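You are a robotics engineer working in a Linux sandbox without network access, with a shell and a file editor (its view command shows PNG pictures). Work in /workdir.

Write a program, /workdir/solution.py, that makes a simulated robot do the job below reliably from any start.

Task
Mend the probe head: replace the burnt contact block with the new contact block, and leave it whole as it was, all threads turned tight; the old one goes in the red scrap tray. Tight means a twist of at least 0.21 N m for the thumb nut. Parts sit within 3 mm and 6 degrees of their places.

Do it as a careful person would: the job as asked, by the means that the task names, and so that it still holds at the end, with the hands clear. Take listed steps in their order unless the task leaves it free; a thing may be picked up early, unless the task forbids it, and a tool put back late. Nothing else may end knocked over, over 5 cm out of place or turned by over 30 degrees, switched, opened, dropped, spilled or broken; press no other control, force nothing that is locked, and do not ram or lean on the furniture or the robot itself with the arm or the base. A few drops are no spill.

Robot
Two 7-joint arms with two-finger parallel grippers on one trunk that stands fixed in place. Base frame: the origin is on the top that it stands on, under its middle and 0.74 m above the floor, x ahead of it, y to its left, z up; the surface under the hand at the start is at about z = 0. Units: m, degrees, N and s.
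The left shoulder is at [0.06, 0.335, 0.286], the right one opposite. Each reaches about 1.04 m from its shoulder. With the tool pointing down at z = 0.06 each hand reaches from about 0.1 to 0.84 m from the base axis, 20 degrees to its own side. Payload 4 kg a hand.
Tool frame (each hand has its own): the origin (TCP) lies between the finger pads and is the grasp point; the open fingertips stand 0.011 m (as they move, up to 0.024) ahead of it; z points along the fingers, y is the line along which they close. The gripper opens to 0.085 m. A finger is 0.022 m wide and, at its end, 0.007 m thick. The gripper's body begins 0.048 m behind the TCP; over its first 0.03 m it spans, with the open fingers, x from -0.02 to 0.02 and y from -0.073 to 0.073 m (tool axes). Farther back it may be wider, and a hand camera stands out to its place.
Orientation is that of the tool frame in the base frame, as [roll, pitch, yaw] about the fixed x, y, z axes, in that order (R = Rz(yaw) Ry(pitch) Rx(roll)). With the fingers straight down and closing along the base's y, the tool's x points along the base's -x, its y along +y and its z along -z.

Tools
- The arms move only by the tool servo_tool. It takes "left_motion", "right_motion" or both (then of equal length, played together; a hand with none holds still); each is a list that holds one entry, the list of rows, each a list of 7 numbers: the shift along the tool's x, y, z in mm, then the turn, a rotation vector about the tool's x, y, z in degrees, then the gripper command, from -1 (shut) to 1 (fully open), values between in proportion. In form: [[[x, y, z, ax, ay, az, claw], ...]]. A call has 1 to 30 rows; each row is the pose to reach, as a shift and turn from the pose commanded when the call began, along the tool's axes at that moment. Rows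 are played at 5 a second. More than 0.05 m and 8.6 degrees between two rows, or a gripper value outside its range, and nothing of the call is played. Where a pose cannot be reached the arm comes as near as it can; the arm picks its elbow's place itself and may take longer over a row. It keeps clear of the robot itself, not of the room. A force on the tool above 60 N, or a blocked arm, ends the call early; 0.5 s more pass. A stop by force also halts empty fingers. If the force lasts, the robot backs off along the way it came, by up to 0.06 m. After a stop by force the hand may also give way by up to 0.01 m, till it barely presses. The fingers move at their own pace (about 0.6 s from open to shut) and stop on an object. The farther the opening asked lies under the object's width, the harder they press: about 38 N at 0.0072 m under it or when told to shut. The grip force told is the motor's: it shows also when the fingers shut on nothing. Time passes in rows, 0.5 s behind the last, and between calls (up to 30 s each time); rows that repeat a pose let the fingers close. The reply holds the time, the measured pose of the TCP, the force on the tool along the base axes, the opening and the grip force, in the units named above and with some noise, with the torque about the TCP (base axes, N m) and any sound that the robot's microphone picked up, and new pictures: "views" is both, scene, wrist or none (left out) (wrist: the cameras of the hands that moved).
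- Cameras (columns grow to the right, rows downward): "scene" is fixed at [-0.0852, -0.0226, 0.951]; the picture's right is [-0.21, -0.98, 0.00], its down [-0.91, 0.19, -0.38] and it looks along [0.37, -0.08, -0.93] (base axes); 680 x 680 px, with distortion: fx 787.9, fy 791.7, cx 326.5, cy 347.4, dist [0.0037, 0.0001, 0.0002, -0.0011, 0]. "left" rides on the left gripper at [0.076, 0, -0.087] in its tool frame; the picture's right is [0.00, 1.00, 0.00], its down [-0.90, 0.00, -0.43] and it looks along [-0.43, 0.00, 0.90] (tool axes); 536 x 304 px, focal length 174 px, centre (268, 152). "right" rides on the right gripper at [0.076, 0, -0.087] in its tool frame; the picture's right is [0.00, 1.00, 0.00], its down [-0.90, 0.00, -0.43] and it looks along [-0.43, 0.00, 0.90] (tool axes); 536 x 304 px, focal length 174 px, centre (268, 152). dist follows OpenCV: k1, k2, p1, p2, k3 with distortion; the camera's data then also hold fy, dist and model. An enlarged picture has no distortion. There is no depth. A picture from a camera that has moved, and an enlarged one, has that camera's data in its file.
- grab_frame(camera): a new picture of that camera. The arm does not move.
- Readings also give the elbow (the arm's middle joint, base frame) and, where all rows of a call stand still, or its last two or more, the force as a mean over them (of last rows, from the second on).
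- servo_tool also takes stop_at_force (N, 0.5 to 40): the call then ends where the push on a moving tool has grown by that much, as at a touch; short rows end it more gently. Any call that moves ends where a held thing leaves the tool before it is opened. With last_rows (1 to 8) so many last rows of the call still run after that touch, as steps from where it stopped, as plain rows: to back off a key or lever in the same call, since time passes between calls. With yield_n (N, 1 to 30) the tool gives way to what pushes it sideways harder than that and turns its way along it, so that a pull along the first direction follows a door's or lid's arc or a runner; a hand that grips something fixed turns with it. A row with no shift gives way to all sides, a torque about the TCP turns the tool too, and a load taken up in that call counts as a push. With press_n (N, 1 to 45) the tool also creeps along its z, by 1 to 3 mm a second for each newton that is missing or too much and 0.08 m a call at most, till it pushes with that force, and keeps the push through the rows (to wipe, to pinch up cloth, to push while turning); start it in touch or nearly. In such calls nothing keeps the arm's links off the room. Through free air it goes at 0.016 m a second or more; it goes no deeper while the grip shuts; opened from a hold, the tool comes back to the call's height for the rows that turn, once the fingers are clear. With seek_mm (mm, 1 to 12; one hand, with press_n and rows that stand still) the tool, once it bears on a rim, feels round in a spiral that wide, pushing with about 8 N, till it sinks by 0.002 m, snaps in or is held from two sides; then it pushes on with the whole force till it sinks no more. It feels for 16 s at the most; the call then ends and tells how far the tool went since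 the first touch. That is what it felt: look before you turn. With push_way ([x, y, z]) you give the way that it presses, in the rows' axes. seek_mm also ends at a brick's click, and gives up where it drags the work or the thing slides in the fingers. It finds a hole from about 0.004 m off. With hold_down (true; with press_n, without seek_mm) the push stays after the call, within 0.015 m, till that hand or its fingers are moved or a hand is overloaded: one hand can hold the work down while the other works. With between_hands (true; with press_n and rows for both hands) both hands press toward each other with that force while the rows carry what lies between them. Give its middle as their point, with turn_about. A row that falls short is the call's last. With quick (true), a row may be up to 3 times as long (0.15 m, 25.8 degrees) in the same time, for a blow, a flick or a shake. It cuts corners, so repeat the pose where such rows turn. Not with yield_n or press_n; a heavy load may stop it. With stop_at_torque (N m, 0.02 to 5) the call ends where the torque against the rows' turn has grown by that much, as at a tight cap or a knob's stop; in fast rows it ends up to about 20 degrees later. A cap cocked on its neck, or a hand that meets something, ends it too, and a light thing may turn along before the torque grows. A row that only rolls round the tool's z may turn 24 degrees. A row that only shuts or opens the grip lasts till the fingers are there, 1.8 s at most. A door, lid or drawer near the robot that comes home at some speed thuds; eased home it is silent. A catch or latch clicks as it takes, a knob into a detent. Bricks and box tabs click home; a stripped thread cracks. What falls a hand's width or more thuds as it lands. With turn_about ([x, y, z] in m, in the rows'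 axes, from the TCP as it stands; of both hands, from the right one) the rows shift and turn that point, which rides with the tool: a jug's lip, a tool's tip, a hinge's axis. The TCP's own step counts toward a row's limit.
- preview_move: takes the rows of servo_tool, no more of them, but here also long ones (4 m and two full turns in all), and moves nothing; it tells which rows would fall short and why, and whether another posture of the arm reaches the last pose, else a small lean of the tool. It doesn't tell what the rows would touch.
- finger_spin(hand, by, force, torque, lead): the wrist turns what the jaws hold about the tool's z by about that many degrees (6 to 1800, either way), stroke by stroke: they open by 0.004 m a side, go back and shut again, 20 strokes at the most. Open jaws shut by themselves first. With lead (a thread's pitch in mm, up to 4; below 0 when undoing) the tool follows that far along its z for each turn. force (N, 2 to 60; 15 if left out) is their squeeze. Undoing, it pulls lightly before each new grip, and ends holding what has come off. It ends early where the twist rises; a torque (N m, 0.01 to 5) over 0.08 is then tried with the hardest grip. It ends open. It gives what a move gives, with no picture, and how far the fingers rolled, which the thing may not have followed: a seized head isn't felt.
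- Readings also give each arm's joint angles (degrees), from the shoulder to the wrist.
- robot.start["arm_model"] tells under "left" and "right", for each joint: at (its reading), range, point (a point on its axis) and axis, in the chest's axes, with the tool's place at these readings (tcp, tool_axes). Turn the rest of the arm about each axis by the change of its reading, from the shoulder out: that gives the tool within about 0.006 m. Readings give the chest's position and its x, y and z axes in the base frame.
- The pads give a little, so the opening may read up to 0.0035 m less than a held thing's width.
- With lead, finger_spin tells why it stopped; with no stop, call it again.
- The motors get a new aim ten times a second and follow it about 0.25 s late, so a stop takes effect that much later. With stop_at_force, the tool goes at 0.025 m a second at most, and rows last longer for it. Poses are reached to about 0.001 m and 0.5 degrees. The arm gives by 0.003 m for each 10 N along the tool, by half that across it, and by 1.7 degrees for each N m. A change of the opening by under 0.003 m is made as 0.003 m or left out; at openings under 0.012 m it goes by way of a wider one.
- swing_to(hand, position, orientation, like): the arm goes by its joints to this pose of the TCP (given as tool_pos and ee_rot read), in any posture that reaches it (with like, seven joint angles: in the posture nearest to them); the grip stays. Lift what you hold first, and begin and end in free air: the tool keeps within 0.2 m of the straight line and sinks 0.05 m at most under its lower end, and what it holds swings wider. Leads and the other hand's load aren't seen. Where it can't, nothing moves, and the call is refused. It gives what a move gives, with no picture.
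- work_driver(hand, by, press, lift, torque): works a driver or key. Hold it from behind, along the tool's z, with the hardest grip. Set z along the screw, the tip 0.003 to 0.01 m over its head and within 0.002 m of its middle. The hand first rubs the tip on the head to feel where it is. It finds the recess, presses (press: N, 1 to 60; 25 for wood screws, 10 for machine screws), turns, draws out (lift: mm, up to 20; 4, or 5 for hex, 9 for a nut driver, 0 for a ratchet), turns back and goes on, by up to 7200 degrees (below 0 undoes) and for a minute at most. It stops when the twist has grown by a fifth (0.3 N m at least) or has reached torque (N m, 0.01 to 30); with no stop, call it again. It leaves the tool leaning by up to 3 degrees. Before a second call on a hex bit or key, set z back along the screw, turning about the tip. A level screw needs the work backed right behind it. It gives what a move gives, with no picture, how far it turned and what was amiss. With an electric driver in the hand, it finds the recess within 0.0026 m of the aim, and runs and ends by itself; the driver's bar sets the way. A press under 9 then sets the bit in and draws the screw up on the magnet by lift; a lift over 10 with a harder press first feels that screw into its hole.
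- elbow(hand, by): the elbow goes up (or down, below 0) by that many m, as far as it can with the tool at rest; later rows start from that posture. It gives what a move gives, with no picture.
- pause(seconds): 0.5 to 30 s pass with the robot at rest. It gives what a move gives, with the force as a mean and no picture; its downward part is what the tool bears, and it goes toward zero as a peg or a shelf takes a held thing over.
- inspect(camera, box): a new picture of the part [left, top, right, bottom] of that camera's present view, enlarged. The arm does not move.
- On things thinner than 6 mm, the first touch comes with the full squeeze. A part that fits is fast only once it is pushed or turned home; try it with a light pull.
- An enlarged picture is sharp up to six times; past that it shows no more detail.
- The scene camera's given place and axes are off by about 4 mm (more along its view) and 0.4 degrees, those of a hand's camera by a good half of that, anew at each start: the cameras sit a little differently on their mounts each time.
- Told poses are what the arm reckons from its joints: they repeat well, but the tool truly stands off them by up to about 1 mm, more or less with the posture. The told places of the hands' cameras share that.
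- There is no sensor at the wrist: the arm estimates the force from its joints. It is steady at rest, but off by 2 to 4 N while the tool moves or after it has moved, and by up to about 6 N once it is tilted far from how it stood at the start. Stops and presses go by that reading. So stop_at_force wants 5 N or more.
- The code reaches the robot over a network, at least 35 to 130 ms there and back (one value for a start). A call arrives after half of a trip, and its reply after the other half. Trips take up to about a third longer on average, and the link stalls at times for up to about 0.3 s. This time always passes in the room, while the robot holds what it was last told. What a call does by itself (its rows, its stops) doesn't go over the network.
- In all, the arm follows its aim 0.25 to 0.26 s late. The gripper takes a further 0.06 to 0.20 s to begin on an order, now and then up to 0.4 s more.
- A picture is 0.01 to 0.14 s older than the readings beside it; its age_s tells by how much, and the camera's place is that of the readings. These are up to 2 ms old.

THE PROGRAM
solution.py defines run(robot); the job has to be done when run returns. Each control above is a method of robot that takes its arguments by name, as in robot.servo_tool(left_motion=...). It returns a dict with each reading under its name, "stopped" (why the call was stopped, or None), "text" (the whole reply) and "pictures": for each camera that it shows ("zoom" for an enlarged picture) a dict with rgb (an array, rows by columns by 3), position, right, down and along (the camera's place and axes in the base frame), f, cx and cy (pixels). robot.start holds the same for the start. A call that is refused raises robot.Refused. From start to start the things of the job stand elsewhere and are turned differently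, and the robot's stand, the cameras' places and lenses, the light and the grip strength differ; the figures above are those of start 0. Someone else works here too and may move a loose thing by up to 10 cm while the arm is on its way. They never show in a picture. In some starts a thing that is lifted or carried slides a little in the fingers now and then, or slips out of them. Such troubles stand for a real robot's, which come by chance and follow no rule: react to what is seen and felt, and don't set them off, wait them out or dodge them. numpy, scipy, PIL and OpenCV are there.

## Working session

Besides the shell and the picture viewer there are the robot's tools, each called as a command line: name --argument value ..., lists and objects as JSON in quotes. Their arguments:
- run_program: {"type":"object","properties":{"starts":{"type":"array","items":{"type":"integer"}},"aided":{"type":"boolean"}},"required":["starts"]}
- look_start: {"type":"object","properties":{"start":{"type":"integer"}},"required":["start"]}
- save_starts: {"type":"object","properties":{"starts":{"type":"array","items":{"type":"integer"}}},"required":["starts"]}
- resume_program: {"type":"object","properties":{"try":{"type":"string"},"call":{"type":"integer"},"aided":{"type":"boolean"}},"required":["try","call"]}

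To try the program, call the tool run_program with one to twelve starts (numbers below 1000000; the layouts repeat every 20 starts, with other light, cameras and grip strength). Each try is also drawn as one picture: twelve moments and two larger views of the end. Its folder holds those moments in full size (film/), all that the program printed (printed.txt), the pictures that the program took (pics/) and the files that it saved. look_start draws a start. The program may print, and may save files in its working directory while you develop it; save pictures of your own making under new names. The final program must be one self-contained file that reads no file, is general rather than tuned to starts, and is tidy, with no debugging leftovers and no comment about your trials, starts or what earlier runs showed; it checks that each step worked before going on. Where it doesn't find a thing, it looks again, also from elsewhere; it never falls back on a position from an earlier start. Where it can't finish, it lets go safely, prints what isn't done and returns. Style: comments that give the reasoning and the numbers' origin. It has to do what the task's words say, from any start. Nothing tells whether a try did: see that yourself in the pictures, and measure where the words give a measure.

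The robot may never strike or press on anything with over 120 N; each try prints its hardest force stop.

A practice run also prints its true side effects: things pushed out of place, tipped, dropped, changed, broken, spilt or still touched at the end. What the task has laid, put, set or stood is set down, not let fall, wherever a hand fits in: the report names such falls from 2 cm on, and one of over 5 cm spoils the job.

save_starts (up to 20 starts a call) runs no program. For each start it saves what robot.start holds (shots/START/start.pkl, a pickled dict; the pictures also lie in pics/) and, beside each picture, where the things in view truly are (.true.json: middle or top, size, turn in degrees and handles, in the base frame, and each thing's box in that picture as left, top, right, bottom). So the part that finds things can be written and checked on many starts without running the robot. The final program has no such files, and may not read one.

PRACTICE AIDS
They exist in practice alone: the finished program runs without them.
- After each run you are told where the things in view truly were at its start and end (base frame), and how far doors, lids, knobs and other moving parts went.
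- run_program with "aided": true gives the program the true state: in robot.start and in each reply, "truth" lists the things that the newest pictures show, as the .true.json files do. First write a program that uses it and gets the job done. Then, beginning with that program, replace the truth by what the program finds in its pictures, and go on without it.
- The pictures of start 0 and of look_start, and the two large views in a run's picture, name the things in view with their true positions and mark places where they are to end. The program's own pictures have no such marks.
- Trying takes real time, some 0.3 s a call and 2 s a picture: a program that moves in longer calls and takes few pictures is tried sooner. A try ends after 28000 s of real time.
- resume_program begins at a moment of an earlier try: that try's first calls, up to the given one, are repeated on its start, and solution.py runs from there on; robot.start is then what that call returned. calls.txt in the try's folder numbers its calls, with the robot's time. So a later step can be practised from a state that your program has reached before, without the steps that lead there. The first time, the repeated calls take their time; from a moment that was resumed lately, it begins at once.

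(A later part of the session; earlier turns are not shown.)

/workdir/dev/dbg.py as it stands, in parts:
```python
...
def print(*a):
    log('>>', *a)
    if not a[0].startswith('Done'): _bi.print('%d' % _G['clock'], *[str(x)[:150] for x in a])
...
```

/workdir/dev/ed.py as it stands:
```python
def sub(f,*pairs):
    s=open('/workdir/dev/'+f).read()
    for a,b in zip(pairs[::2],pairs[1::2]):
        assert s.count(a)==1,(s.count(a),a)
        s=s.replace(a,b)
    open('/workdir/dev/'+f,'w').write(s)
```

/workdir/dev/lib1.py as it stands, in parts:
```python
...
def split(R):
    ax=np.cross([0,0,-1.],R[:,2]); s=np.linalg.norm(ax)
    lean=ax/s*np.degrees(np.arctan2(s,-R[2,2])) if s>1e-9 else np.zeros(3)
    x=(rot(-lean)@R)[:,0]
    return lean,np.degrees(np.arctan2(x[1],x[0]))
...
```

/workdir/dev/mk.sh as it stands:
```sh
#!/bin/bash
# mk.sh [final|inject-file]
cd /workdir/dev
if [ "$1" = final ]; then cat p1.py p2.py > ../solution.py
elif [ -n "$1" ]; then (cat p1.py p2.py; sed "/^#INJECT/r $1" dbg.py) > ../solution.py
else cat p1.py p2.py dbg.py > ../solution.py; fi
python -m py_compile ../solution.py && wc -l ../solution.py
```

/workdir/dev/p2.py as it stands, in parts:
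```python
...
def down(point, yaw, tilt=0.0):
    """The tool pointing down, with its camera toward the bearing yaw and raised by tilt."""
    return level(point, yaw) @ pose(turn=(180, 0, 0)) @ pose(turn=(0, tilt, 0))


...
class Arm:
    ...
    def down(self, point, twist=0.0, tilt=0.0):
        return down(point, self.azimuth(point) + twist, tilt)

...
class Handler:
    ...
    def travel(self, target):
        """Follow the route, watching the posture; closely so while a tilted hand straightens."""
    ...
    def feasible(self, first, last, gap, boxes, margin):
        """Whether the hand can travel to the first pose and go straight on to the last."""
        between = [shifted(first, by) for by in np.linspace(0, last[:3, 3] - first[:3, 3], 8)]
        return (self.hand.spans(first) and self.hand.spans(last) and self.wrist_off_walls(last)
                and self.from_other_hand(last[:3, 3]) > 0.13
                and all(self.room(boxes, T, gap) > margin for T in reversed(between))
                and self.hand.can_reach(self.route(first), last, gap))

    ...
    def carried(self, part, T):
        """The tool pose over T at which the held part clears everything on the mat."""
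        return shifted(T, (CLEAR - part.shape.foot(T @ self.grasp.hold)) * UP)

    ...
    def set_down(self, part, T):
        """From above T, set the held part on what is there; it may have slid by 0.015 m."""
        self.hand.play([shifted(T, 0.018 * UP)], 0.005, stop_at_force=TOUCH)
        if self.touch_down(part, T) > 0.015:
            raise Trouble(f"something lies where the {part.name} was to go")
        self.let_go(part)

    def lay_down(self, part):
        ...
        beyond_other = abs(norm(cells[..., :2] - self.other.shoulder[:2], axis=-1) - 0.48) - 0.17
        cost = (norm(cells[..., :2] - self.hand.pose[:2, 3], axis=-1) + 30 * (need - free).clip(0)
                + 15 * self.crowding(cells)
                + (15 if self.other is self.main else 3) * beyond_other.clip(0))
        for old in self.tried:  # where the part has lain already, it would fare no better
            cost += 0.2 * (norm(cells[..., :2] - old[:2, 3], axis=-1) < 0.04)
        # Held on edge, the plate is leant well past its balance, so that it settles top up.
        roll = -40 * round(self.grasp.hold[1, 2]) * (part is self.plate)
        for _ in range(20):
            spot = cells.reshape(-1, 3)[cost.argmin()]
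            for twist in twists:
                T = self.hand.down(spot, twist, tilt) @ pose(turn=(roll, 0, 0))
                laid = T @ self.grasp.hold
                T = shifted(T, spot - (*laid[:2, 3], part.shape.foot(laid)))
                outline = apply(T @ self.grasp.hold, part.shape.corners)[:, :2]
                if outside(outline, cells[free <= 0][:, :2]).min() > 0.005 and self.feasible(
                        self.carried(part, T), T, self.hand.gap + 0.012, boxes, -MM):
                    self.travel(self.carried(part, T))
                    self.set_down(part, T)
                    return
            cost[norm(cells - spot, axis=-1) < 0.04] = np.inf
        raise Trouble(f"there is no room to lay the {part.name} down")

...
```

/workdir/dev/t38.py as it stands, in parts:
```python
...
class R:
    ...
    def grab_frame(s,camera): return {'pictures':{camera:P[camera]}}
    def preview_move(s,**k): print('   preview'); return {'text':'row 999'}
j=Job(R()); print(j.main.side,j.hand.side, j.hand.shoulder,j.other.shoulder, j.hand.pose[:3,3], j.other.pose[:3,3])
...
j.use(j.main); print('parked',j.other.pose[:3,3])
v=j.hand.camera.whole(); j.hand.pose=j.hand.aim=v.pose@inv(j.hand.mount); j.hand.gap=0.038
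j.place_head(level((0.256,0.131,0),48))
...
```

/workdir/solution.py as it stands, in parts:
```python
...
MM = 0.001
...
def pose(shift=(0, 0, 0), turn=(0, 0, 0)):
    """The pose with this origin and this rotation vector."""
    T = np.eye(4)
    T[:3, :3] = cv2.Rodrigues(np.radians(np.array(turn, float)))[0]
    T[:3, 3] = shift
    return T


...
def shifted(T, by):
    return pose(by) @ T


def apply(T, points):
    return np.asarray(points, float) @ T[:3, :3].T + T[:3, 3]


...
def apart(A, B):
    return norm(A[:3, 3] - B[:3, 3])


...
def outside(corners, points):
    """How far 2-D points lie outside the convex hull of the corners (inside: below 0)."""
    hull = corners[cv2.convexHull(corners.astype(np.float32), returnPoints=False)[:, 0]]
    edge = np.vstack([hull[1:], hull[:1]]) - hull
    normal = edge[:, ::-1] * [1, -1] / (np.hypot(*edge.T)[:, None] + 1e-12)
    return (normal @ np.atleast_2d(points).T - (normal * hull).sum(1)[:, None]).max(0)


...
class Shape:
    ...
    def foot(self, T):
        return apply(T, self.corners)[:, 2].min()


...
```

View /tmp/a.png

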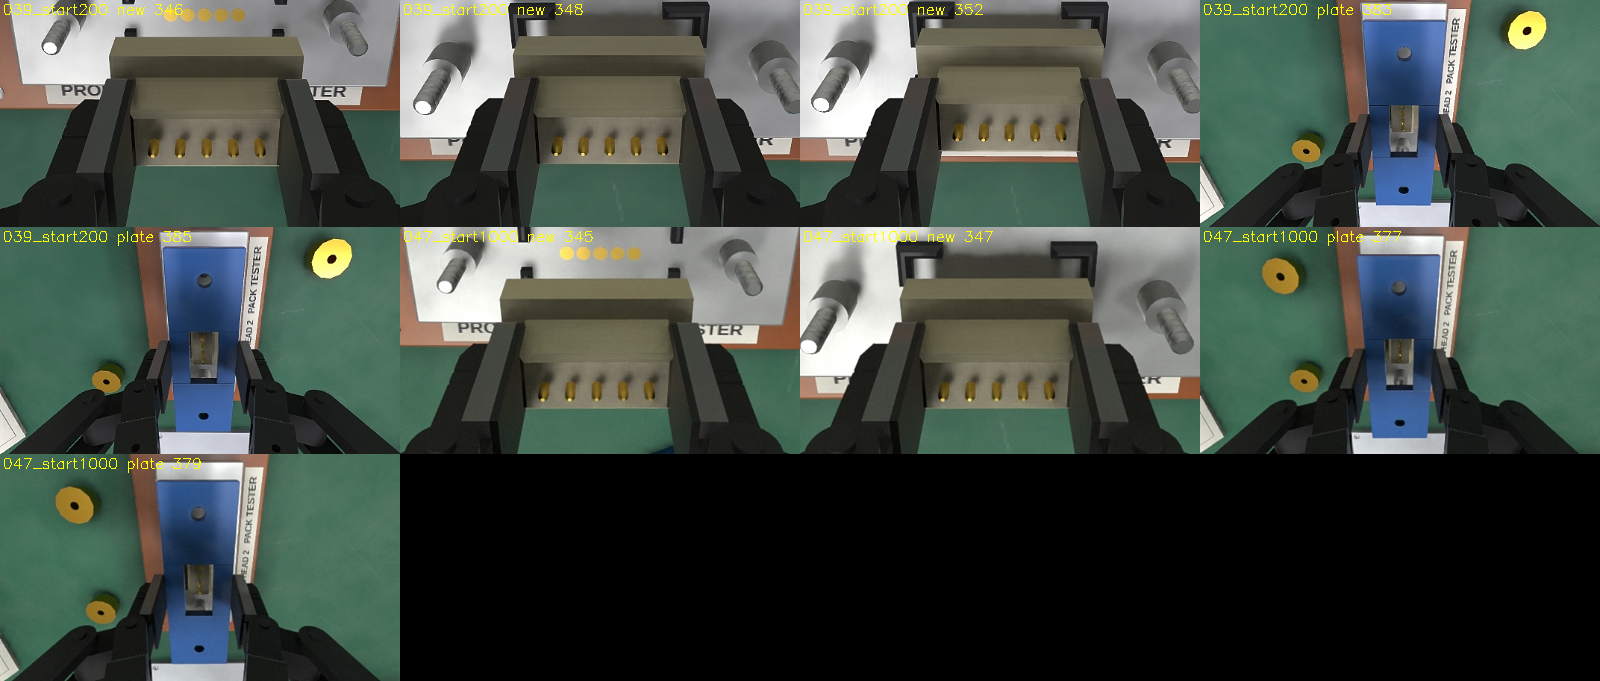

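```bash
cd /workdir/dev && python - <<'EOF'
from ed import sub
sub('p2.py','''        for _ in range(20):
            spot = cells.reshape(-1, 3)[cost.argmin()]
            for twist in twists:
                T = self.hand.down(spot, twist, tilt) @ pose(turn=(roll, 0, 0))
                laid = T @ self.grasp.hold
                T = shifted(T, spot - (*laid[:2, 3], part.shape.foot(laid)))
                outline = apply(T @ self.grasp.hold, part.shape.corners)[:, :2]
                if outside(outline, cells[free <= 0][:, :2]).min() > 0.005 and self.feasible(
                        self.carried(part, T), T, self.hand.gap + 0.012, boxes, -MM):
                    self.travel(self.carried(part, T))
                    self.set_down(part, T)
                    return
            cost[norm(cells - spot, axis=-1) < 0.04] = np.inf
''','''        spots, taken = [], cells[free <= 0][:, :2]
        for _ in range(20):
            spots.append(cells.reshape(-1, 3)[cost.argmin()])
            cost[norm(cells - spots[-1], axis=-1) < 0.04] = np.inf
        # If the usual twists fail, those in between may lay a long part along a strip of mat.
        for more, spot, twist in product((0, 30, 15, -15), spots, twists):
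            T = self.hand.down(spot, twist + more, tilt) @ pose(turn=(roll, 0, 0))
            laid = T @ self.grasp.hold
            T = shifted(T, spot - (*laid[:2, 3], part.shape.foot(laid)))
            outline = apply(T @ self.grasp.hold, part.shape.corners)[:, :2]
            if outside(outline, taken).min() > 0.005 and self.feasible(
                    self.carried(part, T), T, self.hand.gap + 0.012, boxes, -MM):
                self.travel(self.carried(part, T))
                self.set_down(part, T)
                return
''')
EOF
sed -i "s/j.hand.gap=0.038/j.hand.gap=0.04/" t38.py && python t38.py | tail -40; ./mk.sh final; awk 'length>100' ../solution.py
```

```text
['../runs/048_start2001/pics/288_right.png', '../runs/048_start2001/pics/289_scene.png']
right left [0.062 0.335 0.286] [ 0.063 -0.334  0.286] [0.447 0.44  0.258] [ 0.373 -0.047  0.33 ]
parked [0.34 0.54 0.42]
[array([0.145, 0.14 , 0.02 ]), array([0.266, 0.275, 0.02 ]), array([0.269, 0.267, 0.02 ]), array([0.154, 0.145, 0.02 ])]
  feas [0.17  0.245 0.02 ] 60 True True True True -0.0006583689051821687
   preview
  feas [0.345 0.085 0.02 ] 0 True True True True -0.0026316271426232306
  feas [0.28 0.02 0.02] 0 True True True True -0.012234997753743218
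  feas [0.17  0.245 0.02 ] -30 True True True True -0.0006583689051826128
   preview
  feas [0.345 0.085 0.02 ] -30 True True True True -0.002668030535343938
  feas [ 0.345 -0.21   0.02 ] 90 True True True True -0.026174971083471808
  feas [0.17  0.245 0.02 ] 75 True True True True -0.0006583689051826128
   preview
  feas [0.17  0.245 0.02 ] -45 True True True True -0.0006583689051826128
   preview
  feas [ 0.345 -0.21   0.02 ] 75 True True True True -0.03764397848767844
  feas [0.17  0.245 0.02 ] 45 True True True True -0.0006583689051826128
   preview
  feas [0.17  0.245 0.02 ] -75 True True True True -0.0006583689051826128
   preview
  feas [0.345 0.085 0.02 ] -15 True True True True -0.0021898311083238396
  feas [0.31  0.055 0.02 ] -15 True True True True -0.004128896747315938
  feas [ 0.345 -0.21   0.02 ] -75 True True True True -0.02613476851777509
  feas [0.28 0.02 0.02] -15 True True True True -0.012085629654886201
there is no room to lay the clamp plate down
0.4375159740447998
1486 ../solution.py
```

```bash
cd /workdir/dev && python - <<'EOF'
from ed import sub
sub('p2.py','''        spots, taken = [], cells[free <= 0][:, :2]
        for _ in range(20):
            spots.append(cells.reshape(-1, 3)[cost.argmin()])
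            cost[norm(cells - spots[-1], axis=-1) < 0.04] = np.inf
        # If the usual twists fail, those in between may lay a long part along a strip of mat.
        for more, spot, twist in product((0, 30, 15, -15), spots, twists):
            T = self.hand.down(spot, twist + more, tilt) @ pose(turn=(roll, 0, 0))
''','''        # First come a few spots well apart.  If none serves, a search by 0.01 m and 15 degrees
        # may still lay a long part along a narrow strip of mat.
        spots, taken = [], cells[free <= 0][:, :2]
        close = cells[::2, ::2].reshape(-1, 3)[cost[::2, ::2].argsort(axis=None)[:300]]
        for _ in range(20):
            spots.append(cells.reshape(-1, 3)[cost.argmin()])
            cost[norm(cells - spots[-1], axis=-1) < 0.04] = np.inf
        for spot, twist in (*product(spots, twists), *product(close, range(-90, 91, 15))):
            T = self.hand.down(spot, twist, tilt) @ pose(turn=(roll, 0, 0))
''')
EOF
sed -i "s/def preview_move(s,\*\*k): print('   preview'); return {'text':'row 999'}/def preview_move(s,**k): print('   preview'); return {'text':'row 999' if L[-1][0]<0.2 else 'ok'}/" t38.py && python t38.py | tail -30; ./mk.sh final; awk 'length>100' ../solution.py
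```

```text
  feas [0.18 0.23 0.02] 45 True True True True -0.0006583689051826128
   preview
  feas [0.18 0.23 0.02] 60 True True True True -0.0006583689051821687
   preview
  feas [0.18 0.23 0.02] 75 True True True True -0.0006583689051826128
   preview
  feas [0.18 0.23 0.02] 90 True True True True -0.0006583689051826128
   preview
  feas [0.17 0.25 0.02] -75 True True True True -0.0006583689051826128
   preview
  feas [0.17 0.25 0.02] -30 True True True True -0.0006583689051826128
   preview
  feas [0.17 0.25 0.02] -15 True True True True -0.0006583689051826128
   preview
  feas [0.17 0.25 0.02] 0 True True True True -0.0006583689051826128
   preview
  feas [0.17 0.25 0.02] 15 True True True True -0.0006583689051821687
   preview
  feas [0.17 0.25 0.02] 30 True True True True -0.0006583689051826128
   preview
  feas [0.17 0.25 0.02] 45 True True True True -0.0006583689051826128
   preview
  feas [0.17 0.25 0.02] 60 True True True True -0.0006583689051826128
   preview
  feas [0.17 0.25 0.02] 75 True True True True -0.0006583689051826128
   preview
  feas [0.36 0.1  0.02] -30 True True True True -0.0006583689051826128
   preview
SET [0.36 0.1  0.02]
0.5280241966247559
1488 ../solution.py
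```

run_program --starts '[2001,2006,3000,3002,3003,3004,3010,3012,3014,3015,3018,3019]'

```text
start 2001: the program ran to its end; ended at 1281 s after 763 calls; force stops 0; side effects: none; picture: runs/053_start2001/film.png
truly, at the start (base frame, m): new contact block middle [0.147, 0.005, 0.023], turned 145.0 degrees; clamp plate middle [0.256, 0.131, 0.039], turned -133.0 degrees; thumb nut middle [0.288, 0.167, 0.05], turned -133.0 degrees; thumb nut middle [0.224, 0.096, 0.05], turned -133.0 degrees; burnt contact block middle [0.256, 0.131, 0.04], turned -133.0 degrees; leaflet middle [0.498, 0.025, 0.133], turned -144.0 degrees; red scrap tray middle [0.176, -0.15, 0.015], turned -161.0 degrees
truly, at the end (base frame, m): new contact block middle [0.256, 0.131, 0.04], turned 47.0 degrees; clamp plate middle [0.256, 0.132, 0.039], turned -133.0 degrees; thumb nut middle [0.288, 0.167, 0.05], turned 150.0 degrees; thumb nut middle [0.224, 0.096, 0.05], turned -165.0 degrees; burnt contact block middle [0.175, -0.15, 0.021], turned -121.0 degrees; red scrap tray top [0.176, -0.15, 0.004], turned -161.0 degrees; red scrap tray middle [0.176, -0.15, 0.015], turned -161.0 degrees; leaflet middle [0.498, 0.025, 0.133], turned -144.0 degrees
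Done: find the probe head
Done: find the new block
Done: take off the first thumb nut
Done: take off the second thumb nut
Done: take off the clamp plate
Done: put the burnt block in the tray
Done: fit the new block
Done: fit the clamp plate
Done: screw on the first thumb nut
  the jaws missed the second thumb nut
Done: screw on the second thumb nut
Done: turn both nuts tight
Done: check the result

start 2006: the program ran to its end; ended at 1195 s after 668 calls; force stops 0; side effects: none; picture: runs/053_start2006/film.png
truly, at the start (base frame, m): new contact block middle [0.26, -0.115, 0.023], turned -73.0 degrees; clamp plate middle [0.28, 0.146, 0.039], turned -87.0 degrees; thumb nut middle [0.278, 0.194, 0.05], turned -87.0 degrees; thumb nut middle [0.283, 0.098, 0.05], turned -87.0 degrees; burnt contact block middle [0.28, 0.146, 0.04], turned -87.0 degrees; red scrap tray top [0.492, -0.157, 0.004], turned -68.0 degrees; leaflet middle [0.465, 0.227, 0.133], turned -93.0 degrees; red scrap tray middle [0.492, -0.157, 0.015], turned -68.0 degrees
truly, at the end (base frame, m): new contact block middle [0.28, 0.146, 0.04], turned -87.0 degrees; clamp plate middle [0.281, 0.146, 0.039], turned -87.0 degrees; thumb nut middle [0.278, 0.194, 0.05], turned -151.0 degrees; thumb nut middle [0.283, 0.098, 0.05], turned -78.0 degrees; burnt contact block middle [0.492, -0.157, 0.021], turned -158.0 degrees; red scrap tray top [0.492, -0.157, 0.004], turned -68.0 degrees; red scrap tray middle [0.492, -0.157, 0.015], turned -68.0 degrees; leaflet middle [0.465, 0.227, 0.133], turned -93.0 degrees
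Done: find the probe head
Done: find the new block
Done: take off the first thumb nut
Done: take off the second thumb nut
Done: take off the clamp plate
Done: put the burnt block in the tray
Done: fit the new block
Done: fit the clamp plate
Done: screw on the first thumb nut
Done: screw on the second thumb nut
Done: turn both nuts tight
Done: check the result

start 3000: the program ran to its end; ended at 1132 s after 670 calls; force stops 0; side effects: none; picture: runs/053_start3000/film.png
truly, at the start (base frame, m): new contact block middle [0.157, -0.273, 0.017], turned -51.0 degrees; clamp plate middle [0.29, 0.033, 0.039], turned -101.0 degrees; thumb nut middle [0.299, 0.081, 0.05], turned -101.0 degrees; thumb nut middle [0.281, -0.014, 0.05], turned -101.0 degrees; burnt contact block middle [0.29, 0.033, 0.04], turned -101.0 degrees; red scrap tray top [0.341, -0.28, 0.004], turned -93.0 degrees; red scrap tray middle [0.341, -0.28, 0.015], turned -93.0 degrees; leaflet middle [0.596, -0.071, 0.133], turned -99.0 degrees
truly, at the end (base frame, m): new contact block middle [0.29, 0.034, 0.04], turned -101.0 degrees; clamp plate middle [0.29, 0.034, 0.039], turned -101.0 degrees; thumb nut middle [0.299, 0.081, 0.05], turned 171.0 degrees; thumb nut middle [0.281, -0.014, 0.05], turned 175.0 degrees; burnt contact block middle [0.342, -0.28, 0.021], turned -65.0 degrees; red scrap tray top [0.341, -0.28, 0.004], turned -93.0 degrees; red scrap tray middle [0.341, -0.28, 0.015], turned -93.0 degrees; leaflet middle [0.596, -0.071, 0.133], turned -99.0 degrees
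Done: find the probe head
Done: find the new block
Done: take off the first thumb nut
Done: take off the second thumb nut
Done: take off the clamp plate
Done: put the burnt block in the tray
Done: fit the new block
Done: fit the clamp plate
Done: screw on the first thumb nut
Done: screw on the second thumb nut
Done: turn both nuts tight
Done: check the result

start 3002: the program ran to its end; ended at 1238 s after 696 calls; force stops 0; side effects: none; picture: runs/053_start3002/film.png
truly, at the start (base frame, m): new contact block middle [0.138, 0.087, 0.017], turned 125.0 degrees; clamp plate middle [0.277, 0.143, 0.039], turned -75.0 degrees; thumb nut middle [0.265, 0.19, 0.05], turned -75.0 degrees; thumb nut middle [0.289, 0.097, 0.05], turned -75.0 degrees; burnt contact block middle [0.277, 0.143, 0.04], turned -75.0 degrees; red scrap tray top [0.464, -0.121, 0.004], turned -69.0 degrees; leaflet middle [0.486, 0.229, 0.133], turned -86.0 degrees; red scrap tray middle [0.464, -0.121, 0.015], turned -69.0 degrees
truly, at the end (base frame, m): new contact block middle [0.277, 0.143, 0.04], turned 105.0 degrees; clamp plate middle [0.276, 0.143, 0.039], turned -76.0 degrees; thumb nut middle [0.265, 0.19, 0.05], turned 150.0 degrees; thumb nut middle [0.289, 0.097, 0.05], turned -123.0 degrees; burnt contact block middle [0.464, -0.122, 0.021], turned -152.0 degrees; red scrap tray top [0.464, -0.121, 0.004], turned -69.0 degrees; red scrap tray middle [0.464, -0.121, 0.015], turned -69.0 degrees; leaflet middle [0.486, 0.229, 0.133], turned -86.0 degrees
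Done: find the probe head
Done: find the new block
Done: take off the first thumb nut
Done: take off the second thumb nut
Done: take off the clamp plate
Done: put the burnt block in the tray
Done: fit the new block
Done: fit the clamp plate
Done: screw on the first thumb nut
Done: screw on the second thumb nut
Done: turn both nuts tight
Done: check the result

start 3003: the program ran to its end; ended at 1189 s after 686 calls; force stops 0; side effects: none; picture: runs/053_start3003/film.png
truly, at the start (base frame, m): new contact block middle [0.224, 0.091, 0.017], turned -147.0 degrees; clamp plate middle [0.359, 0.133, 0.039], turned -97.0 degrees; thumb nut middle [0.365, 0.181, 0.05], turned -97.0 degrees; thumb nut middle [0.353, 0.085, 0.05], turned -97.0 degrees; burnt contact block middle [0.359, 0.133, 0.04], turned -97.0 degrees; red scrap tray top [0.435, -0.176, 0.004], turned -120.0 degrees; leaflet middle [0.588, 0.197, 0.133], turned -88.0 degrees; red scrap tray middle [0.435, -0.176, 0.015], turned -120.0 degrees
truly, at the end (base frame, m): new contact block middle [0.359, 0.133, 0.04], turned -97.0 degrees; clamp plate middle [0.358, 0.133, 0.039], turned -97.0 degrees; thumb nut middle [0.365, 0.181, 0.05], turned -82.0 degrees; thumb nut middle [0.353, 0.085, 0.05], turned -143.0 degrees; burnt contact block middle [0.436, -0.176, 0.021], turned -157.0 degrees; red scrap tray top [0.435, -0.176, 0.004], turned -120.0 degrees; red scrap tray middle [0.435, -0.176, 0.015], turned -120.0 degrees
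Done: find the probe head
Done: find the new block
Done: take off the first thumb nut
Done: take off the second thumb nut
Done: take off the clamp plate
Done: put the burnt block in the tray
Done: fit the new block
Done: fit the clamp plate
Done: screw on the first thumb nut
  the jaws missed the second thumb nut
Done: screw on the second thumb nut
Done: turn both nuts tight
Done: check the result

start 3004: the program ran to its end; ended at 1111 s after 630 calls; force stops 0; side effects: none; picture: runs/053_start3004/film.png
truly, at the start (base frame, m): new contact block middle [0.094, 0.092, 0.017], turned 156.0 degrees; clamp plate middle [0.343, 0.18, 0.039], turned -102.0 degrees; thumb nut middle [0.353, 0.227, 0.05], turned -102.0 degrees; thumb nut middle [0.333, 0.133, 0.05], turned -102.0 degrees; burnt contact block middle [0.343, 0.18, 0.04], turned -102.0 degrees; red scrap tray top [0.453, -0.142, 0.004], turned -97.0 degrees; red scrap tray middle [0.453, -0.142, 0.015], turned -97.0 degrees; leaflet middle [0.584, 0.18, 0.133], turned -82.0 degrees
truly, at the end (base frame, m): new contact block middle [0.343, 0.18, 0.04], turned 78.0 degrees; clamp plate middle [0.342, 0.181, 0.039], turned -102.0 degrees; thumb nut middle [0.353, 0.227, 0.05], turned -79.0 degrees; thumb nut middle [0.333, 0.133, 0.05], turned -148.0 degrees; burnt contact block middle [0.452, -0.141, 0.021], turned -154.0 degrees; red scrap tray top [0.453, -0.142, 0.004], turned -97.0 degrees; red scrap tray middle [0.453, -0.142, 0.015], turned -97.0 degrees; leaflet middle [0.584, 0.18, 0.133], turned -82.0 degrees
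Done: find the probe head
Done: find the new block
Done: take off the first thumb nut
Done: take off the second thumb nut
Done: take off the clamp plate
Done: put the burnt block in the tray
Done: fit the new block
Done: fit the clamp plate
Done: screw on the first thumb nut
Done: screw on the second thumb nut
Done: turn both nuts tight
Done: check the result

start 3010: the program ran to its end; ended at 1174 s after 692 calls; force stops 0; side effects: none; picture: runs/053_start3010/film.png
truly, at the start (base frame, m): new contact block middle [0.435, 0.235, 0.017], turned -145.0 degrees; clamp plate middle [0.308, 0.187, 0.039], turned -89.0 degrees; thumb nut middle [0.307, 0.235, 0.05], turned -89.0 degrees; thumb nut middle [0.309, 0.139, 0.05], turned -89.0 degrees; burnt contact block middle [0.308, 0.187, 0.04], turned -89.0 degrees; red scrap tray top [0.525, -0.1, 0.004], turned -111.0 degrees; leaflet middle [0.606, 0.301, 0.133], turned -87.0 degrees; red scrap tray middle [0.525, -0.1, 0.015], turned -111.0 degrees
truly, at the end (base frame, m): new contact block middle [0.308, 0.187, 0.04], turned -89.0 degrees; clamp plate middle [0.307, 0.188, 0.039], turned -89.0 degrees; thumb nut middle [0.307, 0.235, 0.05], turned 151.0 degrees; thumb nut middle [0.309, 0.139, 0.05], turned -33.0 degrees; burnt contact block middle [0.524, -0.099, 0.021], turned -153.0 degrees; red scrap tray top [0.525, -0.1, 0.004], turned -111.0 degrees; red scrap tray middle [0.525, -0.1, 0.015], turned -111.0 degrees
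Done: find the probe head
Done: find the new block
Done: take off the first thumb nut
Done: take off the second thumb nut
  stopped in row 6 (right hand): the held thing left the tool; the commanded pose is now the measured one
Done: take off the clamp plate
Done: put the burnt block in the tray
  the new block has been moved
Done: fit the new block
Done: fit the clamp plate
Done: screw on the first thumb nut
Done: screw on the second thumb nut
Done: turn both nuts tight
Done: check the result

start 3012: the program ran to its end; ended at 1242 s after 712 calls; force stops 0; side effects: none; picture: runs/053_start3012/film.png
truly, at the start (base frame, m): new contact block middle [0.335, 0.021, 0.017], turned 173.0 degrees; clamp plate middle [0.199, 0.031, 0.039], turned -99.0 degrees; thumb nut middle [0.207, 0.078, 0.05], turned -99.0 degrees; thumb nut middle [0.192, -0.017, 0.05], turned -99.0 degrees; burnt contact block middle [0.199, 0.031, 0.04], turned -99.0 degrees; red scrap tray top [0.324, -0.268, 0.004], turned -96.0 degrees; leaflet middle [0.53, 0.06, 0.133], turned -100.0 degrees; red scrap tray middle [0.324, -0.268, 0.015], turned -96.0 degrees
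truly, at the end (base frame, m): new contact block middle [0.199, 0.031, 0.04], turned -99.0 degrees; clamp plate middle [0.199, 0.032, 0.039], turned -99.0 degrees; thumb nut middle [0.207, 0.078, 0.05], turned 110.0 degrees; thumb nut middle [0.192, -0.017, 0.05], turned -140.0 degrees; burnt contact block middle [0.323, -0.267, 0.021], turned -165.0 degrees; red scrap tray top [0.324, -0.268, 0.004], turned -96.0 degrees; red scrap tray middle [0.324, -0.268, 0.015], turned -96.0 degrees; leaflet middle [0.53, 0.06, 0.133], turned -100.0 degrees
Done: find the probe head
Done: find the new block
Done: take off the first thumb nut
Done: take off the second thumb nut
Done: take off the clamp plate
Done: put the burnt block in the tray
Done: fit the new block
Done: fit the clamp plate
Done: screw on the first thumb nut
Done: screw on the second thumb nut
Done: turn both nuts tight
Done: check the result

start 3014: the program ran to its end; ended at 1245 s after 687 calls; force stops 0; side effects: none; picture: runs/053_start3014/film.png
truly, at the start (base frame, m): new contact block middle [0.141, 0.212, 0.017], turned -57.0 degrees; clamp plate middle [0.288, 0.178, 0.039], turned -86.0 degrees; thumb nut middle [0.285, 0.226, 0.05], turned -86.0 degrees; thumb nut middle [0.291, 0.13, 0.05], turned -86.0 degrees; burnt contact block middle [0.288, 0.178, 0.04], turned -86.0 degrees; red scrap tray top [0.455, -0.157, 0.004], turned -85.0 degrees; leaflet middle [0.554, 0.29, 0.133], turned -76.0 degrees; red scrap tray middle [0.455, -0.157, 0.015], turned -85.0 degrees
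truly, at the end (base frame, m): new contact block middle [0.287, 0.178, 0.04], turned 94.0 degrees; clamp plate middle [0.287, 0.178, 0.039], turned -86.0 degrees; thumb nut middle [0.285, 0.226, 0.05], turned 52.0 degrees; thumb nut middle [0.291, 0.13, 0.05], turned -120.0 degrees; burnt contact block middle [0.456, -0.156, 0.021], turned -156.0 degrees; red scrap tray top [0.455, -0.157, 0.004], turned -85.0 degrees; red scrap tray middle [0.455, -0.157, 0.015], turned -85.0 degrees
Done: find the probe head
Done: find the new block
Done: take off the first thumb nut
Done: take off the second thumb nut
Done: take off the clamp plate
Done: put the burnt block in the tray
Done: fit the new block
Done: fit the clamp plate
Done: screw on the first thumb nut
Done: screw on the second thumb nut
Done: turn both nuts tight
Done: check the result

start 3015: the program ran to its end; ended at 1396 s after 851 calls; force stops 0; side effects: none; picture: runs/053_start3015/film.png
truly, at the start (base frame, m): new contact block middle [0.117, 0.043, 0.017], turned -114.0 degrees; clamp plate middle [0.252, 0.147, 0.039], turned -76.0 degrees; thumb nut middle [0.241, 0.193, 0.05], turned -76.0 degrees; thumb nut middle [0.264, 0.1, 0.05], turned -76.0 degrees; burnt contact block middle [0.252, 0.147, 0.04], turned -76.0 degrees; red scrap tray top [0.476, -0.149, 0.004], turned -82.0 degrees; leaflet middle [0.447, 0.326, 0.133], turned -87.0 degrees; red scrap tray middle [0.476, -0.149, 0.015], turned -82.0 degrees
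truly, at the end (base frame, m): new contact block middle [0.252, 0.146, 0.04], turned -76.0 degrees; clamp plate middle [0.252, 0.146, 0.039], turned -76.0 degrees; thumb nut middle [0.241, 0.193, 0.05], turned 41.0 degrees; thumb nut middle [0.264, 0.1, 0.05], turned -149.0 degrees; burnt contact block middle [0.476, -0.148, 0.021], turned -156.0 degrees; red scrap tray top [0.476, -0.149, 0.004], turned -82.0 degrees; red scrap tray middle [0.476, -0.149, 0.015], turned -82.0 degrees; leaflet middle [0.447, 0.326, 0.133], turned -87.0 degrees
Done: find the probe head
Done: find the new block
Done: take off the first thumb nut
Done: take off the second thumb nut
Done: take off the clamp plate
Done: put the burnt block in the tray
Done: fit the new block
  the jaws missed the clamp plate
Done: fit the clamp plate
Done: screw on the first thumb nut
  stopped in row 10 (right hand): the held thing left the tool; the commanded pose is now the measured one
  stopped in row 6 (right hand): the held thing left the tool; the commanded pose is now the measured one
Done: screw on the second thumb nut
Done: turn both nuts tight
Done: check the result

start 3018: the program ran to its end; ended at 1251 s after 687 calls; force stops 0; side effects: none; picture: runs/053_start3018/film.png
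truly, at the start (base frame, m): new contact block middle [0.142, 0.182, 0.017], turned -51.0 degrees; clamp plate middle [0.275, 0.148, 0.039], turned -98.0 degrees; thumb nut middle [0.282, 0.196, 0.05], turned -98.0 degrees; thumb nut middle [0.268, 0.101, 0.05], turned -98.0 degrees; burnt contact block middle [0.275, 0.148, 0.04], turned -98.0 degrees; red scrap tray top [0.443, -0.167, 0.004], turned -94.0 degrees; leaflet middle [0.571, 0.222, 0.133], turned -108.0 degrees; red scrap tray middle [0.443, -0.167, 0.015], turned -94.0 degrees
truly, at the end (base frame, m): new contact block middle [0.275, 0.148, 0.04], turned -98.0 degrees; clamp plate middle [0.274, 0.148, 0.039], turned -98.0 degrees; thumb nut middle [0.282, 0.196, 0.05], turned 178.0 degrees; thumb nut middle [0.268, 0.101, 0.05], turned 88.0 degrees; burnt contact block middle [0.443, -0.167, 0.021], turned -156.0 degrees; red scrap tray top [0.443, -0.167, 0.004], turned -94.0 degrees; red scrap tray middle [0.443, -0.167, 0.015], turned -94.0 degrees
Done: find the probe head
Done: find the new block
Done: take off the first thumb nut
Done: take off the second thumb nut
Done: take off the clamp plate
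Done: put the burnt block in the tray
Done: fit the new block
Done: fit the clamp plate
Done: screw on the first thumb nut
Done: screw on the second thumb nut
Done: turn both nuts tight
Done: check the result

start 3019: the program ran to its end; ended at 1207 s after 720 calls; force stops 0; side effects: none; picture: runs/053_start3019/film.png
truly, at the start (base frame, m): new contact block middle [0.162, 0.163, 0.017], turned 122.0 degrees; clamp plate middle [0.263, 0.203, 0.039], turned -83.0 degrees; thumb nut middle [0.257, 0.25, 0.05], turned -83.0 degrees; thumb nut middle [0.268, 0.155, 0.05], turned -83.0 degrees; burnt contact block middle [0.263, 0.203, 0.04], turned -83.0 degrees; red scrap tray top [0.46, -0.086, 0.004], turned -99.0 degrees; red scrap tray middle [0.46, -0.086, 0.015], turned -99.0 degrees; leaflet middle [0.449, 0.315, 0.133], turned -78.0 degrees
truly, at the end (base frame, m): new contact block middle [0.262, 0.203, 0.04], turned 97.0 degrees; clamp plate middle [0.262, 0.202, 0.039], turned -83.0 degrees; thumb nut middle [0.257, 0.25, 0.05], turned 110.0 degrees; thumb nut middle [0.268, 0.155, 0.05], turned -163.0 degrees; burnt contact block middle [0.461, -0.086, 0.021], turned -148.0 degrees; red scrap tray top [0.46, -0.086, 0.004], turned -99.0 degrees; red scrap tray middle [0.46, -0.086, 0.015], turned -99.0 degrees
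Done: find the probe head
Done: find the new block
Done: take off the first thumb nut
Done: take off the second thumb nut
Done: take off the clamp plate
Done: put the burnt block in the tray
  stopped in row 5 (right hand): the held thing left the tool; the commanded pose is now the measured one
Done: fit the new block
Done: fit the clamp plate
Done: screw on the first thumb nut
Done: screw on the second thumb nut
Done: turn both nuts tight
Done: check the result
```

```bash
cd /workdir/dev && cat > ms.py <<'EOF'
# pictures just before and after each pick that was not followed by a carry
import sys,re,glob,cv2,numpy as np
rows=[]
for run in sys.argv[1:]:
    r='/workdir/runs/'+run
    C=[l.split() for l in open(r+'/calls.txt') if re.match(r'\d+ ',l)]
    K=[i for i,c in enumerate(C) if c[3] in('grab_frame','inspect')]
    F=sorted((f for f in glob.glob(r+'/pics/*.png') if '/000_' not in f),key=lambda f:int(f.split('/')[-1].split('_')[0]))
    F=dict(zip(K,F)); s=''.join(c[3][0] for c in C)
    for m in re.finditer(r'(g)isgigp+[se]+(i)s{4,5}p+[se]+(g)',s):
        row=[]
        for g in (1,2,3):
            i=m.start(g); im=cv2.imread(F[i]); cv2.putText(im,f'{run} {C[i][1]} s',(2,14),0,.5,(0,255,255)); row.append(im)
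        rows.append(np.hstack(row))
print(len(rows)); cv2.imwrite('/tmp/a.png',np.vstack(rows[:6]))
EOF
python ms.py 053_start2001 053_start3003 053_start3015
```

```text
3
```

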